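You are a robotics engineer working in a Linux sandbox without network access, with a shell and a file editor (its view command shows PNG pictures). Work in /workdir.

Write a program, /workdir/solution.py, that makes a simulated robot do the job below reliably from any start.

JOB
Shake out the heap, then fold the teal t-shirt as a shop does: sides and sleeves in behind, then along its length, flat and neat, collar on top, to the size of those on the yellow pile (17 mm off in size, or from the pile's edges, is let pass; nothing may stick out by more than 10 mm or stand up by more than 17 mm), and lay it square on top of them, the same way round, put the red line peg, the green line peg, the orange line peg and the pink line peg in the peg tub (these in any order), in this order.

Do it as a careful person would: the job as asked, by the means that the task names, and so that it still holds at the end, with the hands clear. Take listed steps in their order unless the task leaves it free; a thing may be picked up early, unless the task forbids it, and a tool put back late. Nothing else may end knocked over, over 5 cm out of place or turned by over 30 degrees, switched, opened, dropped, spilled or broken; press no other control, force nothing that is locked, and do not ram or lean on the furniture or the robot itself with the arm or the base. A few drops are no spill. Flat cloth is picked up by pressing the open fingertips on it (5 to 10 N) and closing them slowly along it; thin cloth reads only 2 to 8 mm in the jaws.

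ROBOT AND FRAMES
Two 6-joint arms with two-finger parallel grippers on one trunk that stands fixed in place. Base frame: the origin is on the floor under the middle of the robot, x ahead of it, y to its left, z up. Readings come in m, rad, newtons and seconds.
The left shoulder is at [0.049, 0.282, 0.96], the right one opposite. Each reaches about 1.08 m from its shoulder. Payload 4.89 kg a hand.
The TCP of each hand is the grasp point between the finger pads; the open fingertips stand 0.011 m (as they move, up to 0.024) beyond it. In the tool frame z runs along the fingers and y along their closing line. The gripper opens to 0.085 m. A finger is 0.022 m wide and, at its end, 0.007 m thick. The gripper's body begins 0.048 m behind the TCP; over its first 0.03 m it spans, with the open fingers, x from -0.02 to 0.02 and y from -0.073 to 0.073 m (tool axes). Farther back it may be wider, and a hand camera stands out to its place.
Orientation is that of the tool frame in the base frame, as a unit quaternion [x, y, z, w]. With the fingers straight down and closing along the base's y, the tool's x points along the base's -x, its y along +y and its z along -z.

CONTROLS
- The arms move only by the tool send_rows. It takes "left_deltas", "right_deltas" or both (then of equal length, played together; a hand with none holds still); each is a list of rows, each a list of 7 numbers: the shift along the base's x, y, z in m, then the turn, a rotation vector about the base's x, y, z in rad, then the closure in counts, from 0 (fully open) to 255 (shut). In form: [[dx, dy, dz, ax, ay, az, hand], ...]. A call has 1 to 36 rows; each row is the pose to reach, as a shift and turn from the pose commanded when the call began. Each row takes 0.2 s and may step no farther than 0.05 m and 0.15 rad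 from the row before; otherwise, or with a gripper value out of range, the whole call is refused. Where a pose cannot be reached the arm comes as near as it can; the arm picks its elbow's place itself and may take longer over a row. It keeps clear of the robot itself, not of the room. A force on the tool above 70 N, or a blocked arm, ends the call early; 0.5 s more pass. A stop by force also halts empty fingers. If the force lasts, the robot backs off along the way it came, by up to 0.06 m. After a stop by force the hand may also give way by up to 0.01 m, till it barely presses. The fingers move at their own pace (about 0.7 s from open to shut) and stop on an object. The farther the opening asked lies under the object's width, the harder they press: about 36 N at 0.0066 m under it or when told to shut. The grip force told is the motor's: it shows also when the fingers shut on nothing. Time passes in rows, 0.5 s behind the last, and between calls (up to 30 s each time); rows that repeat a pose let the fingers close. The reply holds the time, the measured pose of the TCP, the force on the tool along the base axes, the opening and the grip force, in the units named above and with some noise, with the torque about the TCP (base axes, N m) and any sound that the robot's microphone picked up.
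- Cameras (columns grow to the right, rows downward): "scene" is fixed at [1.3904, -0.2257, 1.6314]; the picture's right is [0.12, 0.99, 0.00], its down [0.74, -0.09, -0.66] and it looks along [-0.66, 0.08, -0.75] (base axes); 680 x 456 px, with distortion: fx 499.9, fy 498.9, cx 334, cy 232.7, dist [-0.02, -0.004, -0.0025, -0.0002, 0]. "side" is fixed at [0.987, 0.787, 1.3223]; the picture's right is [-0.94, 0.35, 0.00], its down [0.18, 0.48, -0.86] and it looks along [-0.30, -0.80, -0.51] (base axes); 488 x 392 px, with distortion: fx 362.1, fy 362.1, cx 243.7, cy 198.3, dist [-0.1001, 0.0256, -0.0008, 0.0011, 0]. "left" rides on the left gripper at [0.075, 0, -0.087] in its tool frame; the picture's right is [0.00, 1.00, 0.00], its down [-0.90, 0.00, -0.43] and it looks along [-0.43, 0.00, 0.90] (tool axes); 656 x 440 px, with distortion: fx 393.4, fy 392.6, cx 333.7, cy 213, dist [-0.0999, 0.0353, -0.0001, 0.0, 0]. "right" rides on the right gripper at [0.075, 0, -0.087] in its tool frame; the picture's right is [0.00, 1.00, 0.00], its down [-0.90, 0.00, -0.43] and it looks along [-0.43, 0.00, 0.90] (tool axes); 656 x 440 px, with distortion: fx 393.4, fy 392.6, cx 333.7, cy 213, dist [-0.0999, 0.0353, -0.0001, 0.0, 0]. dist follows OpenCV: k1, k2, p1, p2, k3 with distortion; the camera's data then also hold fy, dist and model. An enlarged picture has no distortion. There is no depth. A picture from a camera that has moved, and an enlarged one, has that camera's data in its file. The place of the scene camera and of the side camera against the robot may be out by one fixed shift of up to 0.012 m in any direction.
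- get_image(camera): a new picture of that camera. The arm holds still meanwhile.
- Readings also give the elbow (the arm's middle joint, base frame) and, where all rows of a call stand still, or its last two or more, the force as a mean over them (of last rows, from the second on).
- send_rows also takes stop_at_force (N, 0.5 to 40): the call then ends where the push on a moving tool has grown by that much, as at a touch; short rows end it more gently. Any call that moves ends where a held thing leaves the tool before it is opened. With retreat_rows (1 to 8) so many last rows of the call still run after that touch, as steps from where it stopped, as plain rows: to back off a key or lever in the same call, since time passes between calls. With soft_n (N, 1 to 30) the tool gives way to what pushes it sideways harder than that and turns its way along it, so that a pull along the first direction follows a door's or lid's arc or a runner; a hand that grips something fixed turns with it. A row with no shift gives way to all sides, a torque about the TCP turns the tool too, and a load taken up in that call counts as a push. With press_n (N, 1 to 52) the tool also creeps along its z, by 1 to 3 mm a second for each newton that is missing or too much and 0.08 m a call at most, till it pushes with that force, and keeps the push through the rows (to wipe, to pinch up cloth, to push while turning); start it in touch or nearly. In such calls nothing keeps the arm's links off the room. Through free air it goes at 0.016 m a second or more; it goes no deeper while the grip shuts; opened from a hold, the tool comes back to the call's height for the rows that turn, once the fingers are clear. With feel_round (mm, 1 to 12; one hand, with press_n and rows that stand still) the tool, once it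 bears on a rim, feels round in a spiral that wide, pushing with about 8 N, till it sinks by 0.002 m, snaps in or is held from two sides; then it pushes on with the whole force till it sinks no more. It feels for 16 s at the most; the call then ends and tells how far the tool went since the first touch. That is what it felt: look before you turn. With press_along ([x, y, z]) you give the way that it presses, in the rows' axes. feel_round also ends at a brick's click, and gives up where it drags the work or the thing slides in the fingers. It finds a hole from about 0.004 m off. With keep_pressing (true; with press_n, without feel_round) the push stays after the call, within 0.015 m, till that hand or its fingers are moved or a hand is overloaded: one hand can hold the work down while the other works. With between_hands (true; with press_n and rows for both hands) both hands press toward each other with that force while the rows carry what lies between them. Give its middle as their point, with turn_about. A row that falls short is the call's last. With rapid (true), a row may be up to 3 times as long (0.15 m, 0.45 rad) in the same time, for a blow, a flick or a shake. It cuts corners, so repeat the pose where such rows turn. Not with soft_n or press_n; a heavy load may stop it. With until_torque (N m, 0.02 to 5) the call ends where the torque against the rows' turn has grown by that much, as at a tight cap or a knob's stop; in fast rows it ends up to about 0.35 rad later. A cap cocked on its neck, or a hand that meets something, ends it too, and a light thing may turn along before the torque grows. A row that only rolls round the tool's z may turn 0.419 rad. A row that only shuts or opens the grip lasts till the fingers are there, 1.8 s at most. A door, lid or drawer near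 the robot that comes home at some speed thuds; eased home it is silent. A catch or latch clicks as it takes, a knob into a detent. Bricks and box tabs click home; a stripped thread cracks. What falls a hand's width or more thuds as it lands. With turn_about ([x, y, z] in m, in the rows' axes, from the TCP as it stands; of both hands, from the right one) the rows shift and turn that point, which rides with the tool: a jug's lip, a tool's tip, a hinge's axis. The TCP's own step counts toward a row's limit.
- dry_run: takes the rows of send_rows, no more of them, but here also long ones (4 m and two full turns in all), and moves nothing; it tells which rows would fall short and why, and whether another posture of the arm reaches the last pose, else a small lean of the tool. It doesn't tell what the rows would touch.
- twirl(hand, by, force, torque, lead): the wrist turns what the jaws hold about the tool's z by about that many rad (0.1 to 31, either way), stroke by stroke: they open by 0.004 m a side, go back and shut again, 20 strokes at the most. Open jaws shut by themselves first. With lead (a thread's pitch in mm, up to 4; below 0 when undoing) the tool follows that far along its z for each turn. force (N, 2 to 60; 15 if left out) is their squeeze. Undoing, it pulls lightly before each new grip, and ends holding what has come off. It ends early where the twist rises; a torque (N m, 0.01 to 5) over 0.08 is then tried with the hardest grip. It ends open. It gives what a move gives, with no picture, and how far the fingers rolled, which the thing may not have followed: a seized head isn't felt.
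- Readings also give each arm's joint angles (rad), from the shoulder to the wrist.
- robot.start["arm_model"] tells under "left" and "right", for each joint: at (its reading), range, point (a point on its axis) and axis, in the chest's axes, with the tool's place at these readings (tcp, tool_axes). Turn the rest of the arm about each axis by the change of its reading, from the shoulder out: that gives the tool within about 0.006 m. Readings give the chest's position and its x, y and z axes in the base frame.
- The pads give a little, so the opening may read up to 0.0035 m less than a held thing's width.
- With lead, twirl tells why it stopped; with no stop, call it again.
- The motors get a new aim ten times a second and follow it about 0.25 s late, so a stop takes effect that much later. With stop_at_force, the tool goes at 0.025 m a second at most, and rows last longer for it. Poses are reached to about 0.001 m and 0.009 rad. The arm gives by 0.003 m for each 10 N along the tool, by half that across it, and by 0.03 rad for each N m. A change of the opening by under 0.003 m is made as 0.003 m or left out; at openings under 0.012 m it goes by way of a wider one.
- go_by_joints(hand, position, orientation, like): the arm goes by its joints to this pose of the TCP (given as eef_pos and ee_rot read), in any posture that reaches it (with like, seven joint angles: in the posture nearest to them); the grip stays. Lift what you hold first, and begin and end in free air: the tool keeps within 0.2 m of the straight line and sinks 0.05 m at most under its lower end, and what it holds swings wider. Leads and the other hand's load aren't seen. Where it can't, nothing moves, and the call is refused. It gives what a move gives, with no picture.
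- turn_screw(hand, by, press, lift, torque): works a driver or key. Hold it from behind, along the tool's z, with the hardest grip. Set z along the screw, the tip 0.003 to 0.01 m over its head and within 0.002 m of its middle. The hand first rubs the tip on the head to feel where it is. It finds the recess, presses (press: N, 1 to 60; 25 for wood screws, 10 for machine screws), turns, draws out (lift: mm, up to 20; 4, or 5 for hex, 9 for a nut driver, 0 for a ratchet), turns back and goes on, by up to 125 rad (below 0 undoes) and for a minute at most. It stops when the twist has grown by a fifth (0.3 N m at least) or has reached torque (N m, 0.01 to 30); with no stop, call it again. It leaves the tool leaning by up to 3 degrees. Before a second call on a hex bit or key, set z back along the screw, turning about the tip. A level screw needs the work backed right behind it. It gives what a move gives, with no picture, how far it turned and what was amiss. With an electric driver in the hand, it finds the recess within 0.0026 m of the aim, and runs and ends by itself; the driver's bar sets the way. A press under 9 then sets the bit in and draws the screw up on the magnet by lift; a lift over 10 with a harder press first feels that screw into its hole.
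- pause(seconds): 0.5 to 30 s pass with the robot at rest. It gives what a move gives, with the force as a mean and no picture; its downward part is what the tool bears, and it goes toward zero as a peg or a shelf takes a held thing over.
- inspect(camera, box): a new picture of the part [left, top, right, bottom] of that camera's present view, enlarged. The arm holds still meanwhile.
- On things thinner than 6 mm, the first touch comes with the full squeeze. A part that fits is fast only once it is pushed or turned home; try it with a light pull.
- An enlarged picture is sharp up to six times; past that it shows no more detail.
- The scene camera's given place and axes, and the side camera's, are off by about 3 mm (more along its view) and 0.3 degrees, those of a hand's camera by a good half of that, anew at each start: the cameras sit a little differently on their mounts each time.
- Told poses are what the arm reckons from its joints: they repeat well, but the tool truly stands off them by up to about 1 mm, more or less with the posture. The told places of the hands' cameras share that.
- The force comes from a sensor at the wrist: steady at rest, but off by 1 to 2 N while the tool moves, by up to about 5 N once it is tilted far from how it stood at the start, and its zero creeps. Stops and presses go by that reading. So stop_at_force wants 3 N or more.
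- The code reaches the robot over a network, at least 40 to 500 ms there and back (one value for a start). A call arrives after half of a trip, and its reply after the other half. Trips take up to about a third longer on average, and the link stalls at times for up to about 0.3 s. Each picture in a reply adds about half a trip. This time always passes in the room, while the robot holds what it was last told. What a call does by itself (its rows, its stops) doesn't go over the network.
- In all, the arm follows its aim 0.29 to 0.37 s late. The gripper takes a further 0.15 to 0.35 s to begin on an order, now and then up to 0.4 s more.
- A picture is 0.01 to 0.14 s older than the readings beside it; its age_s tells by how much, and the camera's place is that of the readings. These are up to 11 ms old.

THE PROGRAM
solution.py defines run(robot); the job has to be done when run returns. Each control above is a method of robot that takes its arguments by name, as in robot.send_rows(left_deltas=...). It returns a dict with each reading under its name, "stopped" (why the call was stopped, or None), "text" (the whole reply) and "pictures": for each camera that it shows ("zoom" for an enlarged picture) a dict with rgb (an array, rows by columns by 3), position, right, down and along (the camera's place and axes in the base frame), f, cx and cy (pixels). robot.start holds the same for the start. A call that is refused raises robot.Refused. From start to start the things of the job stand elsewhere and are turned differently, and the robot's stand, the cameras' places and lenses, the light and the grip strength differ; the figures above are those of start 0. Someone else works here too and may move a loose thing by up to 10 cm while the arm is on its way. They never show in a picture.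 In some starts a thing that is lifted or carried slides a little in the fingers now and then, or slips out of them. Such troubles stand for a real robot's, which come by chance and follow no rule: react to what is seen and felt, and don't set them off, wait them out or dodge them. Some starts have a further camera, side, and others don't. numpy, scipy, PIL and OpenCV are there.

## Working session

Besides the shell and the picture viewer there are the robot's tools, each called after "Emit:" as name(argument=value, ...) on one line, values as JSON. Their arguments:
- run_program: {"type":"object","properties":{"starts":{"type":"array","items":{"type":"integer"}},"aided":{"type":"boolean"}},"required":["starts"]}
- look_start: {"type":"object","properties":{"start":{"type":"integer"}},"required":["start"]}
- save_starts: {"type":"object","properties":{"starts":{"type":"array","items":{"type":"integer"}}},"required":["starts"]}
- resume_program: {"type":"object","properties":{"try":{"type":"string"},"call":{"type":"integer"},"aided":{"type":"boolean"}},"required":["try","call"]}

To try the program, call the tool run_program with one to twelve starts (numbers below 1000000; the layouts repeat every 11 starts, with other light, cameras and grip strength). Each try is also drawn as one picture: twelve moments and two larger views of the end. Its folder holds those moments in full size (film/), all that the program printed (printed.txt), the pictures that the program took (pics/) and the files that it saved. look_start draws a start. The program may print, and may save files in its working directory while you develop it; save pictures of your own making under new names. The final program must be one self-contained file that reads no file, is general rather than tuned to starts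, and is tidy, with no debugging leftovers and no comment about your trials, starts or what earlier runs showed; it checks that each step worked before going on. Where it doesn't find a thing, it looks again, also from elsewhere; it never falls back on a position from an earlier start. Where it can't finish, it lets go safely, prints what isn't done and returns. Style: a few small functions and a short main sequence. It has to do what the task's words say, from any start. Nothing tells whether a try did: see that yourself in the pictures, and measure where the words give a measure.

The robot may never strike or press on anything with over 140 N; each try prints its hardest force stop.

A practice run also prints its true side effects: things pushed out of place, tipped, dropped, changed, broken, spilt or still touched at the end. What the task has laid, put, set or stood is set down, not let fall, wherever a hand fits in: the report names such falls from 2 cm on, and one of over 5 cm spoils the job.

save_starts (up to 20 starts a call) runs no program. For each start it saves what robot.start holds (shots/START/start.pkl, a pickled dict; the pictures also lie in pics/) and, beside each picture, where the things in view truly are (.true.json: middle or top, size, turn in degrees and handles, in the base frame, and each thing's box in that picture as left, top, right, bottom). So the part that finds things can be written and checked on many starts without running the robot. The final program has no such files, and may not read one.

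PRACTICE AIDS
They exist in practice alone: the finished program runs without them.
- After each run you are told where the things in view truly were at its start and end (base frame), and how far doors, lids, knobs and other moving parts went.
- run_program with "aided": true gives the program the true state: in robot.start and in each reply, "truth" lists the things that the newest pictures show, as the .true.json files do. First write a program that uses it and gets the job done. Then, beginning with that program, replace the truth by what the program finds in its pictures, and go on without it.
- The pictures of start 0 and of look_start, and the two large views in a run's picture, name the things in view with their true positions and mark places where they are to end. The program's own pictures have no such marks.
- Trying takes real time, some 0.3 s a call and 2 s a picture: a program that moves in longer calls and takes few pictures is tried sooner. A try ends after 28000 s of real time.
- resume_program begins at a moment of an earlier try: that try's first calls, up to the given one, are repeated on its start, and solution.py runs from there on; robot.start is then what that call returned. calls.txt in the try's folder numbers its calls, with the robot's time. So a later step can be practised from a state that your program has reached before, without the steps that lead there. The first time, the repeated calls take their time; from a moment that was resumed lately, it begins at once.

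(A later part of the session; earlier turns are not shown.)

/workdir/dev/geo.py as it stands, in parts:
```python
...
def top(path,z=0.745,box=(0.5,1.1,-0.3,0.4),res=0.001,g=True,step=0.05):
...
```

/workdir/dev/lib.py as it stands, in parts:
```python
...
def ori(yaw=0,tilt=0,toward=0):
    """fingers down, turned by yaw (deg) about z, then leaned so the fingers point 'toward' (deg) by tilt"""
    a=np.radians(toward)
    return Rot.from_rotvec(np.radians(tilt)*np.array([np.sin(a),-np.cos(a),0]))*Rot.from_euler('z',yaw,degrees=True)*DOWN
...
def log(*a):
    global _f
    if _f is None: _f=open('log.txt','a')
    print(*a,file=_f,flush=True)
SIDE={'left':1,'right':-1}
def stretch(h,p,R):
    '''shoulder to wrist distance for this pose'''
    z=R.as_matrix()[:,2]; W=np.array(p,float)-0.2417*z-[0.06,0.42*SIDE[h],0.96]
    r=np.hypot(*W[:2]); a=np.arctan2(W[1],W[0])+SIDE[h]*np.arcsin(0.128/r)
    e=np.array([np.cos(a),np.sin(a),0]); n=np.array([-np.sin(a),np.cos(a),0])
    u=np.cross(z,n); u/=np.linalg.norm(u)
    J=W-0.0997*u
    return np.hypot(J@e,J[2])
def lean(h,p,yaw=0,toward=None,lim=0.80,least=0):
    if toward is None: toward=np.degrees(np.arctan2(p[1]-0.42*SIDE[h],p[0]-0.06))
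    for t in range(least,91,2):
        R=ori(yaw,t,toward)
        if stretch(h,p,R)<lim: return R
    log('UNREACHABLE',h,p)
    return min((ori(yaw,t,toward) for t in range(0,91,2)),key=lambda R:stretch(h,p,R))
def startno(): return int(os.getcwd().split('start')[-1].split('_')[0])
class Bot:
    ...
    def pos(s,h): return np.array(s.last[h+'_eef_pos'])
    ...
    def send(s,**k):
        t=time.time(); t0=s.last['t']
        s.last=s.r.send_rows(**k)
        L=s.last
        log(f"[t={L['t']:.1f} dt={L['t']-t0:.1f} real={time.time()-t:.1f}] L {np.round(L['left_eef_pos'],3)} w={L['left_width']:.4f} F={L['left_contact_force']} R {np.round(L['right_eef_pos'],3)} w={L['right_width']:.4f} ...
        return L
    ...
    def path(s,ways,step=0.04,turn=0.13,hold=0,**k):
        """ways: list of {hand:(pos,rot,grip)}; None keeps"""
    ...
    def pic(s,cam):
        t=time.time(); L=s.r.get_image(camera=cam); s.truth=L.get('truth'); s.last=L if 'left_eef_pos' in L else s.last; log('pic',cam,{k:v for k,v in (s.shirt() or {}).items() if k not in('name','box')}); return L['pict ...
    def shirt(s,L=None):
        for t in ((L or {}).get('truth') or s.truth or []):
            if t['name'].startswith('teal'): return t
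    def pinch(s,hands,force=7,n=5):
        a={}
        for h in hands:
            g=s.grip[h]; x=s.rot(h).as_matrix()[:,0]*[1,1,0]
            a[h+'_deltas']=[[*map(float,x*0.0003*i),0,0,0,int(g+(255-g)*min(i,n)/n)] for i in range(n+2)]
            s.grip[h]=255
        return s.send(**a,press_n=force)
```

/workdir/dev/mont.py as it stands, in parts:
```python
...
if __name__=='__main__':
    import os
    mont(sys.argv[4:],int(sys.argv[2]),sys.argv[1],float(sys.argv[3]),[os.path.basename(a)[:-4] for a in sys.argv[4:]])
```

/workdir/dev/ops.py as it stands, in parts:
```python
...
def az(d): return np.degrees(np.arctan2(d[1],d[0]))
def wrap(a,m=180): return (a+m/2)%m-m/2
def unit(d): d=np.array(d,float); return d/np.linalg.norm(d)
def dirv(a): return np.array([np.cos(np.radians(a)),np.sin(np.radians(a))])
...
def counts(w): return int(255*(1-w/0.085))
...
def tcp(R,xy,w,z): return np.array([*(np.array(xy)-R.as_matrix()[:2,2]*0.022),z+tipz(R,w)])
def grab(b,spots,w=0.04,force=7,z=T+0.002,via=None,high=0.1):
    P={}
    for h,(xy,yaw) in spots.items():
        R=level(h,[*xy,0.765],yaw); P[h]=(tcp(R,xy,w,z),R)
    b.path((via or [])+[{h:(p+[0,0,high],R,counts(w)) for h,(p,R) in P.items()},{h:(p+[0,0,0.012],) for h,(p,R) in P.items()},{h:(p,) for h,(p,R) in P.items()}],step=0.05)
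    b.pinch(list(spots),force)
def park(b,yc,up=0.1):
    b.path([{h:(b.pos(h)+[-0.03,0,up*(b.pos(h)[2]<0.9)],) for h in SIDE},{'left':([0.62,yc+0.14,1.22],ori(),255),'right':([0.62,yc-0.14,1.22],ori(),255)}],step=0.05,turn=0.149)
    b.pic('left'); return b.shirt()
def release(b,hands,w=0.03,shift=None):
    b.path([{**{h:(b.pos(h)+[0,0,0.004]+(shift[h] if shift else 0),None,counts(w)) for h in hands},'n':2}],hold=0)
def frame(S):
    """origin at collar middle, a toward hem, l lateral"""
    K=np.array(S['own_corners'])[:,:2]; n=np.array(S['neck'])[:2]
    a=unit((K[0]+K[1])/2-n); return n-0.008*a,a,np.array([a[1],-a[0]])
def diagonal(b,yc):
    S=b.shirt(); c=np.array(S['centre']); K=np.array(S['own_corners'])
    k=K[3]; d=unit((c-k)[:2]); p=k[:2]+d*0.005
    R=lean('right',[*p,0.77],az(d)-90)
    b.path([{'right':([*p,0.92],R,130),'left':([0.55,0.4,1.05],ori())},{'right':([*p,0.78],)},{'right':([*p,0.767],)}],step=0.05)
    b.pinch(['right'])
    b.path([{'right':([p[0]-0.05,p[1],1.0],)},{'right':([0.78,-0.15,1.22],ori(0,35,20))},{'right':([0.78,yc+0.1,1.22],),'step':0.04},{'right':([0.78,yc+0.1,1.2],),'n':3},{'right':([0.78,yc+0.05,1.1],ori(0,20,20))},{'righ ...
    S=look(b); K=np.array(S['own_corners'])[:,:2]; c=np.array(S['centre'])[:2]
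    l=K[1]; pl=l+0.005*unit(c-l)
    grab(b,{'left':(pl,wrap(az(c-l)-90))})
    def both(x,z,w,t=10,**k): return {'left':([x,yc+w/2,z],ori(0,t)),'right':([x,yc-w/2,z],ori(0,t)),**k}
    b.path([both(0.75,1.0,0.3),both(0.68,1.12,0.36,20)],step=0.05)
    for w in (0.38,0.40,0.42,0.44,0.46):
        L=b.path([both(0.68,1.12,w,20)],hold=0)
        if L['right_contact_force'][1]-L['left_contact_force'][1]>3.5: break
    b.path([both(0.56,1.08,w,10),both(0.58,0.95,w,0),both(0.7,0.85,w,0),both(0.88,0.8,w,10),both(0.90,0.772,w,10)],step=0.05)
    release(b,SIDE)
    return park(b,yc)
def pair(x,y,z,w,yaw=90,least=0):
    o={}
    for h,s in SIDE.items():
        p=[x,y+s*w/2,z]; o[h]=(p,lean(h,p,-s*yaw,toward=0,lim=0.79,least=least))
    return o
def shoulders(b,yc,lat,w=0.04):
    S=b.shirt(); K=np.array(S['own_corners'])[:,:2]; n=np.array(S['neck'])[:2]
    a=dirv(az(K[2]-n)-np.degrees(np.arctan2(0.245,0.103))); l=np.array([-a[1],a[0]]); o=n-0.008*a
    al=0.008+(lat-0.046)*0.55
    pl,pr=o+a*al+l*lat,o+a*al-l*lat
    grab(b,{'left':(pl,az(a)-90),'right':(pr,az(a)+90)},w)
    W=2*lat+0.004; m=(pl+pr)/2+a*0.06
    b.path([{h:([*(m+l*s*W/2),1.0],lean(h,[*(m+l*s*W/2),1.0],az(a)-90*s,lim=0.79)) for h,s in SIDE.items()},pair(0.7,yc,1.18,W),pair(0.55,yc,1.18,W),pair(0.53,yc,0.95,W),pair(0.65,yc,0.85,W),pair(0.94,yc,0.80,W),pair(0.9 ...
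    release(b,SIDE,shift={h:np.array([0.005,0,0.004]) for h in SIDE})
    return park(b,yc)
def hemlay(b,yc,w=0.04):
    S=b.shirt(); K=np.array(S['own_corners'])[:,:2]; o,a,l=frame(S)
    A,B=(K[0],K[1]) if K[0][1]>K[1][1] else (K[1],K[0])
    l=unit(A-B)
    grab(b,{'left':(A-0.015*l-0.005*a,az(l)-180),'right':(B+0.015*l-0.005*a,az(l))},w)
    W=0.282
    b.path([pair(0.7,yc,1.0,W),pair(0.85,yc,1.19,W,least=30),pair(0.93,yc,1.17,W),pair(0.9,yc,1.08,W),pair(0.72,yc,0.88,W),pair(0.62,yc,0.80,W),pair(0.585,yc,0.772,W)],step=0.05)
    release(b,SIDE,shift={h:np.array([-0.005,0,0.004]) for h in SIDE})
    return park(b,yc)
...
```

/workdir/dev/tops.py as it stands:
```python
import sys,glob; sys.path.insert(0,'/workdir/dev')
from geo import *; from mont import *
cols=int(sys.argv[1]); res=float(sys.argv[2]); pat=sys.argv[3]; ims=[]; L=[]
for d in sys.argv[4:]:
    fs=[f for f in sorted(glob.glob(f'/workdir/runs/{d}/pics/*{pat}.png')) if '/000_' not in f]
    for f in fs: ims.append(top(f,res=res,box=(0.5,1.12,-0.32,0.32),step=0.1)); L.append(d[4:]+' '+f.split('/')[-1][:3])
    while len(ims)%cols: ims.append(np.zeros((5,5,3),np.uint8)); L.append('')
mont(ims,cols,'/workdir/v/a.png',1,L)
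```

View /workdir/v/a.png

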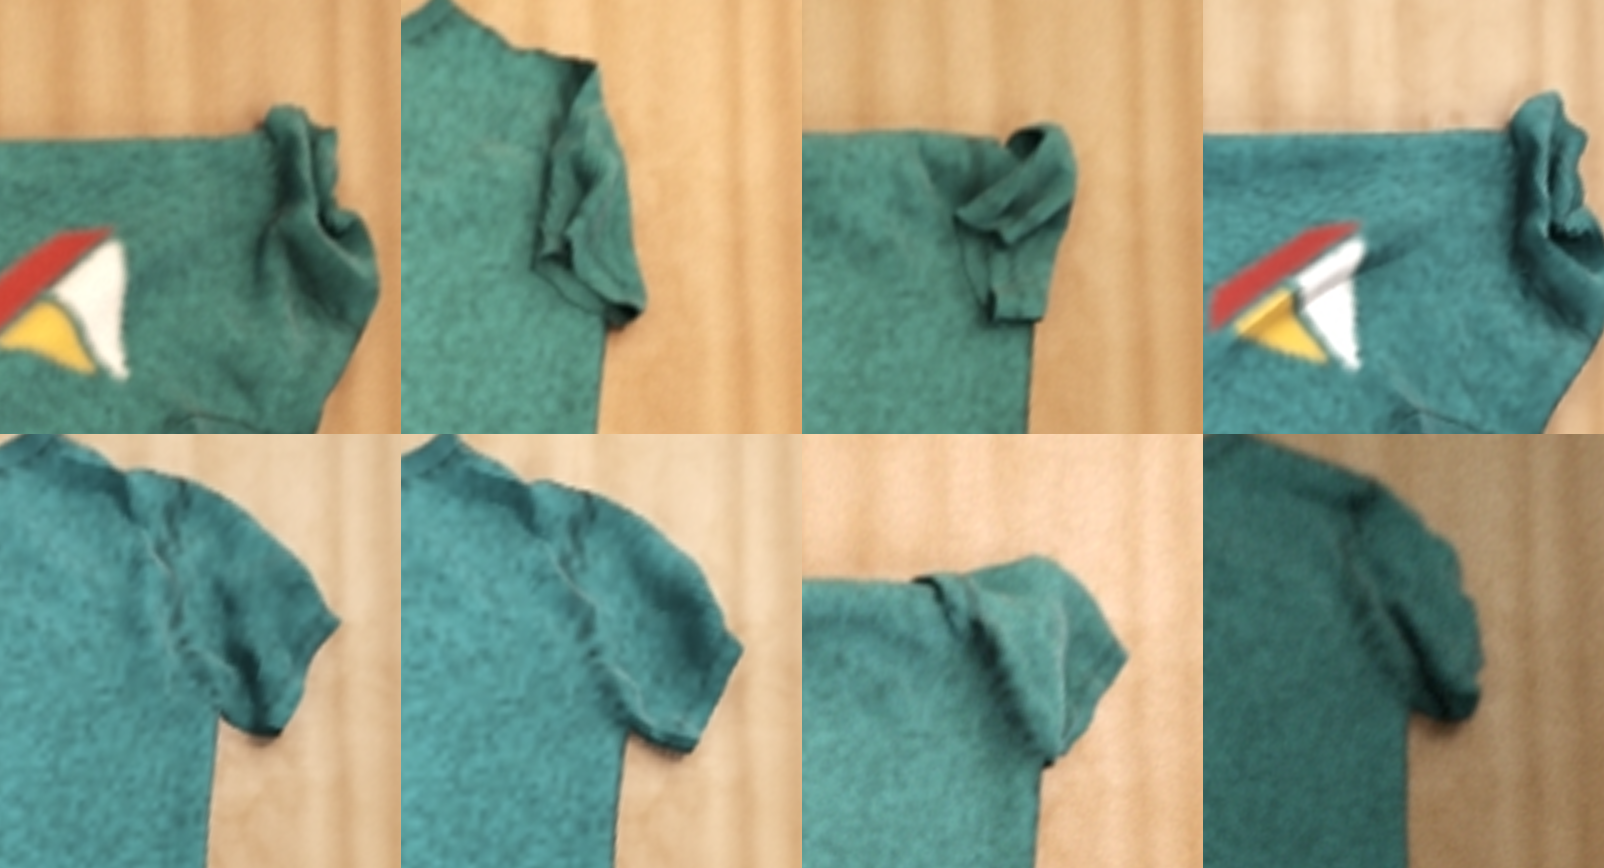

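```bash
cd /workdir
python3 - <<'E'
s=open('dev/ops.py').read()
s=s.replace("**2.3","**2.7")
a=s.index("def park"); e=s.index("def release")
s=s[:a]+'''def park(b,yc,up=0.1,back=None):
    b.path([{h:(b.pos(h)+[0,0,up*(b.pos(h)[2]<0.9)]+(back if back is not None else 0),) for h in SIDE},{'left':([0.63,yc+0.125,1.22],ori(),0),'right':([0.63,yc-0.125,1.22],ori(),0)}],step=0.05,turn=0.149)
    b.pic('left'); b.pic('right'); return b.shirt()
def shake(b,hands,d,n=3):
    if d is None: return
    d=np.array(d); rows=[]
    for i in range(n): rows+=[[*map(float,d),0,0,0,255],[*map(float,-d),0,0,0,255]]
    rows+=[[0,0,0,0,0,0,255]]*3
    b.send(**{h+'_deltas':rows for h in hands},rapid=True)
'''+s[e:]
s=s.replace("def diagonal(b,yc):","def diagonal(b,yc,w=0.042,inset=0.005,sh=None):").replace("p=k[:2]+d*0.005","p=k[:2]+d*inset").replace("R,130),'left':([0.55,0.4","R,counts(w)),'left':([0.55,0.4")
s=s.replace("def shoulders(b,yc,lat,w=0.04):","def shoulders(b,yc,lat,w=0.04,sh=None):")
s=s.replace("pair(0.7,yc,1.18,W),pair(0.55,yc,1.18,W),pair(0.53,yc,0.95,W)","pair(0.7,yc,1.2,W),pair(0.55,yc,1.23,W)],step=0.05)\n    shake(b,SIDE,sh)\n    b.path([pair(0.53,yc,0.95,W)")
a=s.index("def hemlay")
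s=s[:a]+'''def hemlay(b,yc,w=0.04,sh=None,x0=0.97):
    S=b.shirt(); K=np.array(S['own_corners'])[:,:2]; o,a,l=frame(S)
    A,B=(K[0],K[1]) if K[0][1]>K[1][1] else (K[1],K[0])
    l=unit(A-B)
    grab(b,{'left':(A-0.015*l-0.012*a,az(l)-180),'right':(B+0.015*l-0.012*a,az(l))},w)
    W=0.284
    b.path([pair(0.7,yc,1.0,W),pair(0.8,yc,1.24,W,least=30)],step=0.05)
    shake(b,SIDE,sh); b.pic('scene'); b.pic('side')
    b.path([pair(x0,yc,1.2,W),{**pair(x0-0.03,yc,1.14,W),'step':0.04},pair(0.72,yc,0.89,W),pair(0.62,yc,0.80,W),pair(0.585,yc,0.774,W)],step=0.05)
    release(b,SIDE,shift={h:np.array([-0.005,0,0.004]) for h in SIDE})
    return park(b,yc)
def tipspot(S,s,F):
    o,a,l=F; l=l*np.sign(l[1])*s
    K=np.array(S['own_corners'])[2:,:2]; k=K[np.argmax(K@l)]
    return k-0.018*l+0.012*a,l
def sleeves(b,yc):
    S=b.shirt(); F=frame(S); o,a,_=F; sp={}
    for h,s in SIDE.items():
        p,l=tipspot(S,s,F); sp[h]=(p,wrap(az(l)-90))
    grab(b,sp,0.035); l=tipspot(S,1,F)[1]
    def at(lat,z): return {h:([*(o+a*0.125+l*s*lat),z],) for h,s in SIDE.items()}
    b.path([at(0.21,0.82),{**at(0.232,0.79),'n':3},{**at(0.232,0.772),'n':2}])
    release(b,SIDE,0.025,shift={h:np.array([0,s*0.008,0.002]) for h,s in SIDE.items()})
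    return park(b,yc)
def rolled(h,p,yaw,roll,n):
    Q=Rot.from_rotvec(np.radians(roll)*np.array([-n[1],n[0],0]))
    out=az([p[0]-0.06,p[1]-0.42*SIDE[h]])
    tw=yaw if abs(wrap(yaw-out,360))<90 else yaw+180
    for t in range(0,50,2):
        if stretch(h,p,Q*ori(yaw,t,tw))<0.80: return Q*ori(yaw,t,tw)
    log('no roll',h,p); return lean(h,p,yaw)
def fold(b,spots,line,n,w=0.035,rise=0.8,short=0.0,z=T+0.002,drop=0.012,roll=0,pull=0):
    """spots {hand:(xy,yaw)}; fold line through 'line' with inward normal n"""
    grab(b,spots,w,z=z)
    ways=[]; N=8
    if pull: ways+=[{h:([*(xy-n*pull*u),0.78],) for h,(xy,yaw) in spots.items()} for u in (0.1,1)]
    for i in range(1,N+1):
        t=np.pi*i/N; d={}
        for h,(xy,yaw) in spots.items():
            r=(line-xy)@n; q=xy+n*((r-short/2)*(1-np.cos(t))-pull); zz=T+0.002+rise*r*np.sin(t)+drop*i/N
            R=rolled(h,[*q,zz+0.02],yaw,roll*max(0,2*i/N-1),n)
            d[h]=(tcp(R,q,0.004,zz),R)
        ways.append(d)
    b.path(ways,step=0.04)
    release(b,list(spots),w=0.022,shift={h:np.array([*(n*0.008),0.002]) for h in spots})
    b.path([{h:(b.pos(h)+[*(n*0.03),0.03],) for h in spots}])
def side(b,yc,s,**k):
    S=b.shirt(); o,a,l=F=b.F; p,l=tipspot(S,s,F)
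    K=np.array(S['own_corners'])[:2,:2]; c=K[np.argmax(K@l)]
    outer,inner=('left','right') if s>0 else ('right','left')
    yaw=wrap(az(l)-90)
    fold(b,{outer:(p,yaw),inner:(c-a*0.018-l*0.012,yaw)},o+l*0.09,-l,**k)
    return park(b,yc)
def hemfold(b,yc,**k):
    o,a,l=b.F; l=l*np.sign(l[1]); K=np.array(b.shirt()['own_corners'])[:,:2]; L=((K[0]+K[1])/2-o)@a; log('L',L)
    fold(b,{'left':(o+a*(L-0.012)+l*0.068,az(l)-180),'right':(o+a*(L-0.012)-l*0.068,az(l))},o+a*0.222,-a,w=0.04,z=T+0.005,**k)
    return park(b,yc)
def transfer(b,yc,pile,pyaw,tilt,w=0.05,inset=0.012):
    S=b.shirt(); C=np.array(S['corners'])[:,:2]; C=C[np.argsort(C[:,0])]; o,a,l=b.F
    e=(C[0]+C[1])/2; e=o+a*((e-o)@a); yaw=az(a)%360-90
    grab(b,{'right':(e-a*inset,yaw)},w,z=T+0.008,via=[{'left':([0.55,0.35,1.15],)}])
    u=dirv(pyaw+90); y2=az(u)-90
    def at(s,z,t): 
        R=ori(y2,t,az(u)); return {'right':([*(pile+u*s),z],R)}
    b.path([{'right':([*(e-a*0.04),0.88],)},{'right':([*(e-a*0.12),1.04],)},{**at(0.0,1.06,0)},{**at(0.13,1.05,10)},{**at(0.13,1.04,10),'n':4}],step=0.04,turn=0.14)
    b.pic('scene'); b.pic('side')
    zt=0.782
    b.path([at(0.11,zt+0.21,10),at(-0.04,zt+0.08,tilt*0.7),at(-0.10,zt+0.035,tilt),at(-0.108,zt+0.03-0.008*(tilt>30),tilt)],step=0.03)
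    release(b,['right'],0.035,shift={'right':np.array([*(-u*0.006),0.002])})
    b.path([{'right':(b.pos('right')+[*(-u*0.05*np.sin(np.radians(tilt))),0.05*np.cos(np.radians(tilt))],)},{'right':([*(pile-u*0.07),1.1],ori(),0)}])
    b.pic('right'); b.pic('scene'); b.pic('side')
'''
open('dev/ops.py','w').write(s)
s=open('dev/lib.py').read()
s=s.replace("force=7,n=5","force=7,n=3").replace("for i in range(n+2)]","for i in range(n+1)]")
open('dev/lib.py','w').write(s)
s=open('dev/tops.py').read()
s=s.replace("for f in fs: ims.append(top(f,res=res,box=(0.5,1.12,-0.32,0.32),step=0.1));","for f in fs: ims.append(both(f));")
s=s.replace("for d in sys.argv[4:]","""import os
YC=float(os.environ.get('YC',0))
def both(f):
    box=(0.52,1.08,YC-0.29,YC+0.29); im=top(f,res=res,box=box,step=0.1)
    n=int(f.split('/')[-1][:3]); g=f[:-12]+f'{n+1:03d}_right.png'
    if pat=='left' and os.path.exists(g):
        r=top(g,res=res,box=box,step=0.1); k=im.shape[1]//2; im[:,k:]=r[:,k:]
    return im
for d in sys.argv[4:]""")
open('dev/tops.py','w').write(s)
E
cat > solution.py <<'E'
import sys,os
sys.path.insert(0,'/workdir/dev')
from ops import *
def run(robot):
    v=startno()//11
    b=Bot(robot); b.truth=robot.start['truth']; yc=0.0
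    V,H=[0,0,0.06],[0.06,0,0]
    diagonal(b,yc,*[(0.042,0.005),(0.025,-0.005)][v%2])
    shoulders(b,yc,0.11,sh=[None,None,V,V,H,H,None,None][v])
    hemlay(b,yc,sh=[V,V,H,H,None,V,H,None][v])
    if v in(0,2,4,7): sleeves(b,yc)
    b.F=frame(b.shirt())
    k=dict(roll=[0,35][v//2%2],rise=[0.8,0.6][v//4])
    side(b,yc,1,**k); side(b,yc,-1,**k); hemfold(b,yc,pull=0.15,roll=[0,20][v%2],rise=0.7)
    transfer(b,yc,np.array([0.706,-0.416]),-82,[55,30,0][v%3])
E
```

```text
(no output)
```

Emit:
run_program(starts=[6,17,28,39,50,61,72,83], aided=true)

```text
start 6: the program ran to its end; ended at 187 s after 75 calls; force stops 0; side effects: none; picture: runs/006_start6/film.png
truly, at the start (base frame, m): teal t-shirt middle [0.965, -0.367, 0.772], its own corners (two of the hem, then the upper outer ends) [[0.995, -0.441, 0.741], [0.964, -0.375, 0.741], [1.043, -0.289, 0.741], [0.91, -0.444, 0.741]], the middle of its top edge [0.96, -0.281, 0.745], 20% lying open; red line peg middle [0.857, 0.489, 0.748], turned 74.0 degrees; tub top [0.905, 0.35, 0.752], turned -90.0 degrees; green line peg middle [0.807, 0.325, 0.756], turned 175.0 degrees; orange line peg middle [0.743, 0.479, 0.748], turned 9.0 degrees; pink line peg middle [0.707, 0.3, 0.756], turned 1.0 degrees; folded yellow t-shirt middle [0.706, -0.416, 0.771], turned -82.0 degrees; folded yellow t-shirt middle [0.713, -0.421, 0.75], turned -85.0 degrees; cream laundry board middle [0.83, 0.35, 0.744], turned -90.0 degrees
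truly, at the end (base frame, m): teal t-shirt middle [0.731, -0.409, 0.799], its own corners (two of the hem, then the upper outer ends) [[0.779, -0.364, 0.783], [0.772, -0.511, 0.779], [0.826, -0.431, 0.8], [0.847, -0.362, 0.752]], the middle of its top edge [0.786, -0.399, 0.783], 27% lying open; red line peg middle [0.857, 0.489, 0.748], turned 74.0 degrees; tub top [0.905, 0.35, 0.752], turned -90.0 degrees; green line peg middle [0.807, 0.325, 0.756], turned 175.0 degrees; orange line peg middle [0.743, 0.479, 0.748], turned 9.0 degrees; pink line peg middle [0.707, 0.3, 0.756], turned 1.0 degrees; folded yellow t-shirt middle [0.705, -0.416, 0.771], turned -82.0 degrees; folded yellow t-shirt middle [0.712, -0.421, 0.75], turned -85.0 degrees

start 17: the program ran to its end; ended at 149 s after 71 calls; force stops 0; side effects: none; picture: runs/006_start17/film.png
truly, at the start (base frame, m): teal t-shirt middle [0.965, -0.367, 0.772], its own corners (two of the hem, then the upper outer ends) [[0.995, -0.441, 0.741], [0.964, -0.375, 0.741], [1.043, -0.289, 0.741], [0.91, -0.444, 0.741]], the middle of its top edge [0.96, -0.281, 0.745], 20% lying open; red line peg middle [0.857, 0.489, 0.748], turned 74.0 degrees; tub top [0.905, 0.35, 0.752], turned -90.0 degrees; green line peg middle [0.807, 0.325, 0.756], turned 175.0 degrees; orange line peg middle [0.743, 0.479, 0.748], turned 9.0 degrees; pink line peg middle [0.707, 0.3, 0.756], turned 1.0 degrees
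truly, at the end (base frame, m): teal t-shirt middle [0.73, -0.424, 0.797], its own corners (two of the hem, then the upper outer ends) [[0.636, -0.398, 0.804], [0.863, -0.403, 0.771], [0.888, -0.418, 0.741], [0.735, -0.406, 0.832]], the middle of its top edge [0.819, -0.458, 0.783], 26% lying open; red line peg middle [0.857, 0.489, 0.748], turned 74.0 degrees; tub top [0.905, 0.35, 0.752], turned -90.0 degrees; green line peg middle [0.807, 0.325, 0.756], turned 175.0 degrees; orange line peg middle [0.743, 0.479, 0.748], turned 9.0 degrees; pink line peg middle [0.707, 0.3, 0.756], turned 1.0 degrees; folded yellow t-shirt middle [0.705, -0.416, 0.771], turned -82.0 degrees; folded yellow t-shirt middle [0.712, -0.421, 0.75], turned -85.0 degrees

start 28: the program ran to its end; ended at 209 s after 78 calls; force stops 0; side effects: none; picture: runs/006_start28/film.png
truly, at the start (base frame, m): teal t-shirt middle [0.965, -0.367, 0.772], its own corners (two of the hem, then the upper outer ends) [[0.995, -0.441, 0.741], [0.964, -0.375, 0.741], [1.043, -0.289, 0.741], [0.91, -0.444, 0.741]], the middle of its top edge [0.96, -0.281, 0.745], 20% lying open; red line peg middle [0.857, 0.489, 0.748], turned 74.0 degrees; tub top [0.905, 0.35, 0.752], turned -90.0 degrees; green line peg middle [0.807, 0.325, 0.756], turned 175.0 degrees; orange line peg middle [0.743, 0.479, 0.748], turned 9.0 degrees; pink line peg middle [0.707, 0.3, 0.756], turned 1.0 degrees; folded yellow t-shirt middle [0.706, -0.416, 0.771], turned -82.0 degrees; folded yellow t-shirt middle [0.713, -0.421, 0.75], turned -85.0 degrees
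truly, at the end (base frame, m): teal t-shirt middle [0.732, -0.346, 0.782], its own corners (two of the hem, then the upper outer ends) [[0.67, -0.378, 0.822], [0.69, -0.368, 0.82], [0.737, -0.215, 0.742], [0.706, -0.276, 0.744]], the middle of its top edge [0.836, -0.268, 0.742], 31% lying open; red line peg middle [0.857, 0.489, 0.748], turned 74.0 degrees; tub top [0.905, 0.35, 0.752], turned -90.0 degrees; green line peg middle [0.807, 0.325, 0.756], turned 175.0 degrees; orange line peg middle [0.743, 0.479, 0.748], turned 9.0 degrees; pink line peg middle [0.707, 0.3, 0.756], turned 1.0 degrees; folded yellow t-shirt middle [0.705, -0.416, 0.771], turned -82.0 degrees; folded yellow t-shirt middle [0.712, -0.421, 0.75], turned -85.0 degrees

start 39: the program ran to its end; ended at 164 s after 72 calls; force stops 0; side effects: none; picture: runs/006_start39/film.png
truly, at the start (base frame, m): teal t-shirt middle [0.965, -0.367, 0.772], its own corners (two of the hem, then the upper outer ends) [[0.995, -0.441, 0.741], [0.964, -0.375, 0.741], [1.043, -0.289, 0.741], [0.91, -0.444, 0.741]], the middle of its top edge [0.96, -0.281, 0.745], 20% lying open; red line peg middle [0.857, 0.489, 0.748], turned 74.0 degrees; tub top [0.905, 0.35, 0.752], turned -90.0 degrees; green line peg middle [0.807, 0.325, 0.756], turned 175.0 degrees; orange line peg middle [0.743, 0.479, 0.748], turned 9.0 degrees; pink line peg middle [0.707, 0.3, 0.756], turned 1.0 degrees; cream laundry board middle [0.83, 0.35, 0.744], turned -90.0 degrees; peg tub middle [0.905, 0.35, 0.77], turned -90.0 degrees; folded yellow t-shirt middle [0.706, -0.416, 0.771], turned -82.0 degrees; folded yellow t-shirt middle [0.713, -0.421, 0.75], turned -85.0 degrees
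truly, at the end (base frame, m): teal t-shirt middle [0.734, -0.423, 0.797], its own corners (two of the hem, then the upper outer ends) [[0.76, -0.426, 0.831], [0.854, -0.446, 0.787], [0.885, -0.386, 0.741], [0.742, -0.416, 0.84]], the middle of its top edge [0.824, -0.448, 0.782], 26% lying open; red line peg middle [0.857, 0.489, 0.748], turned 74.0 degrees; tub top [0.905, 0.35, 0.752], turned -90.0 degrees; green line peg middle [0.807, 0.325, 0.756], turned 175.0 degrees; orange line peg middle [0.743, 0.479, 0.748], turned 9.0 degrees; pink line peg middle [0.707, 0.3, 0.756], turned 1.0 degrees; folded yellow t-shirt middle [0.705, -0.416, 0.771], turned -82.0 degrees; folded yellow t-shirt middle [0.712, -0.421, 0.75], turned -85.0 degrees

start 50: the program ran to its end; ended at 194 s after 75 calls; force stops 0; side effects: none; picture: runs/006_start50/film.png
truly, at the start (base frame, m): teal t-shirt middle [0.965, -0.367, 0.772], its own corners (two of the hem, then the upper outer ends) [[0.995, -0.441, 0.741], [0.964, -0.375, 0.741], [1.043, -0.289, 0.741], [0.91, -0.444, 0.741]], the middle of its top edge [0.96, -0.281, 0.745], 20% lying open; red line peg middle [0.857, 0.489, 0.748], turned 74.0 degrees; tub top [0.905, 0.35, 0.752], turned -90.0 degrees; green line peg middle [0.807, 0.325, 0.756], turned 175.0 degrees; orange line peg middle [0.743, 0.479, 0.748], turned 9.0 degrees; pink line peg middle [0.707, 0.3, 0.756], turned 1.0 degrees; cream laundry board middle [0.83, 0.35, 0.744], turned -90.0 degrees
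truly, at the end (base frame, m): teal t-shirt middle [0.705, -0.144, 0.763], its own corners (two of the hem, then the upper outer ends) [[0.851, -0.124, 0.749], [0.674, -0.073, 0.767], [0.688, -0.139, 0.741], [0.781, -0.205, 0.741]], the middle of its top edge [0.702, -0.054, 0.744], 24% lying open; red line peg middle [0.857, 0.489, 0.748], turned 74.0 degrees; tub top [0.9, 0.364, 0.752], turned -92.0 degrees; green line peg middle [0.802, 0.341, 0.756], turned 174.0 degrees; orange line peg middle [0.743, 0.479, 0.748], turned 9.0 degrees; pink line peg middle [0.702, 0.318, 0.756], turned 0.0 degrees; folded yellow t-shirt middle [0.706, -0.416, 0.771], turned -82.0 degrees; folded yellow t-shirt middle [0.713, -0.421, 0.75], turned -85.0 degrees

start 61: the program ran to its end; ended at 172 s after 72 calls; force stops 0; side effects: none; picture: runs/006_start61/film.png
truly, at the start (base frame, m): teal t-shirt middle [0.965, -0.367, 0.772], its own corners (two of the hem, then the upper outer ends) [[0.995, -0.441, 0.741], [0.964, -0.375, 0.741], [1.043, -0.289, 0.741], [0.91, -0.444, 0.741]], the middle of its top edge [0.96, -0.281, 0.745], 20% lying open; red line peg middle [0.857, 0.489, 0.748], turned 74.0 degrees; tub top [0.905, 0.35, 0.752], turned -90.0 degrees; green line peg middle [0.807, 0.325, 0.756], turned 175.0 degrees; orange line peg middle [0.743, 0.479, 0.748], turned 9.0 degrees; pink line peg middle [0.707, 0.3, 0.756], turned 1.0 degrees; cream laundry board middle [0.83, 0.35, 0.744], turned -90.0 degrees; peg tub middle [0.905, 0.35, 0.77], turned -90.0 degrees
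truly, at the end (base frame, m): teal t-shirt middle [0.712, -0.426, 0.8], its own corners (two of the hem, then the upper outer ends) [[0.733, -0.469, 0.816], [0.831, -0.394, 0.791], [0.864, -0.42, 0.744], [0.711, -0.401, 0.832]], the middle of its top edge [0.798, -0.459, 0.783], 26% lying open; red line peg middle [0.857, 0.489, 0.748], turned 74.0 degrees; tub top [0.905, 0.35, 0.752], turned -90.0 degrees; green line peg middle [0.807, 0.325, 0.756], turned 175.0 degrees; orange line peg middle [0.743, 0.479, 0.748], turned 9.0 degrees; pink line peg middle [0.707, 0.3, 0.756], turned 1.0 degrees; folded yellow t-shirt middle [0.704, -0.416, 0.771], turned -82.0 degrees; folded yellow t-shirt middle [0.712, -0.421, 0.75], turned -85.0 degrees

start 72: the program ran to its end; ended at 202 s after 69 calls; force stops 0; side effects: none; picture: runs/006_start72/film.png
truly, at the start (base frame, m): teal t-shirt middle [0.965, -0.367, 0.772], its own corners (two of the hem, then the upper outer ends) [[0.995, -0.441, 0.741], [0.964, -0.375, 0.741], [1.043, -0.289, 0.741], [0.91, -0.444, 0.741]], the middle of its top edge [0.96, -0.281, 0.745], 20% lying open; red line peg middle [0.857, 0.489, 0.748], turned 74.0 degrees; tub top [0.905, 0.35, 0.752], turned -90.0 degrees; green line peg middle [0.807, 0.325, 0.756], turned 175.0 degrees; orange line peg middle [0.743, 0.479, 0.748], turned 9.0 degrees; pink line peg middle [0.707, 0.3, 0.756], turned 1.0 degrees; cream laundry board middle [0.83, 0.35, 0.744], turned -90.0 degrees; peg tub middle [0.905, 0.35, 0.77], turned -90.0 degrees
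truly, at the end (base frame, m): teal t-shirt middle [0.711, -0.417, 0.798], its own corners (two of the hem, then the upper outer ends) [[0.799, -0.376, 0.783], [0.768, -0.417, 0.783], [0.842, -0.464, 0.758], [0.758, -0.304, 0.774]], the middle of its top edge [0.758, -0.449, 0.796], 27% lying open; red line peg middle [0.857, 0.489, 0.748], turned 74.0 degrees; tub top [0.905, 0.35, 0.752], turned -90.0 degrees; green line peg middle [0.807, 0.325, 0.756], turned 175.0 degrees; orange line peg middle [0.743, 0.479, 0.748], turned 9.0 degrees; pink line peg middle [0.707, 0.3, 0.756], turned 1.0 degrees; folded yellow t-shirt middle [0.706, -0.416, 0.771], turned -82.0 degrees; folded yellow t-shirt middle [0.712, -0.421, 0.75], turned -85.0 degrees

start 83: the program ran to its end; ended at 161 s after 77 calls; force stops 0; side effects: none; picture: runs/006_start83/film.png
truly, at the start (base frame, m): teal t-shirt middle [0.965, -0.367, 0.772], its own corners (two of the hem, then the upper outer ends) [[0.995, -0.441, 0.741], [0.964, -0.375, 0.741], [1.043, -0.289, 0.741], [0.91, -0.444, 0.741]], the middle of its top edge [0.96, -0.281, 0.745], 20% lying open; red line peg middle [0.857, 0.489, 0.748], turned 74.0 degrees; tub top [0.905, 0.35, 0.752], turned -90.0 degrees; green line peg middle [0.807, 0.325, 0.756], turned 175.0 degrees; orange line peg middle [0.743, 0.479, 0.748], turned 9.0 degrees; pink line peg middle [0.707, 0.3, 0.756], turned 1.0 degrees; cream laundry board middle [0.83, 0.35, 0.744], turned -90.0 degrees; peg tub middle [0.905, 0.35, 0.77], turned -90.0 degrees; folded yellow t-shirt middle [0.706, -0.416, 0.771], turned -82.0 degrees
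truly, at the end (base frame, m): teal t-shirt middle [0.727, -0.422, 0.798], its own corners (two of the hem, then the upper outer ends) [[0.712, -0.381, 0.829], [0.85, -0.375, 0.767], [0.875, -0.392, 0.741], [0.731, -0.411, 0.845]], the middle of its top edge [0.808, -0.469, 0.784], 29% lying open; red line peg middle [0.857, 0.489, 0.748], turned 74.0 degrees; tub top [0.905, 0.35, 0.752], turned -90.0 degrees; green line peg middle [0.807, 0.325, 0.756], turned 175.0 degrees; orange line peg middle [0.743, 0.479, 0.748], turned 9.0 degrees; pink line peg middle [0.707, 0.3, 0.756], turned 1.0 degrees; folded yellow t-shirt middle [0.705, -0.416, 0.771], turned -82.0 degrees; folded yellow t-shirt middle [0.712, -0.421, 0.75], turned -85.0 degrees
```

```bash
cd /workdir; python3 dev/tops.py 6 0.0024 left 006_start{6,17,28,39,50,61,72,83}
```

```text
(no output)
```

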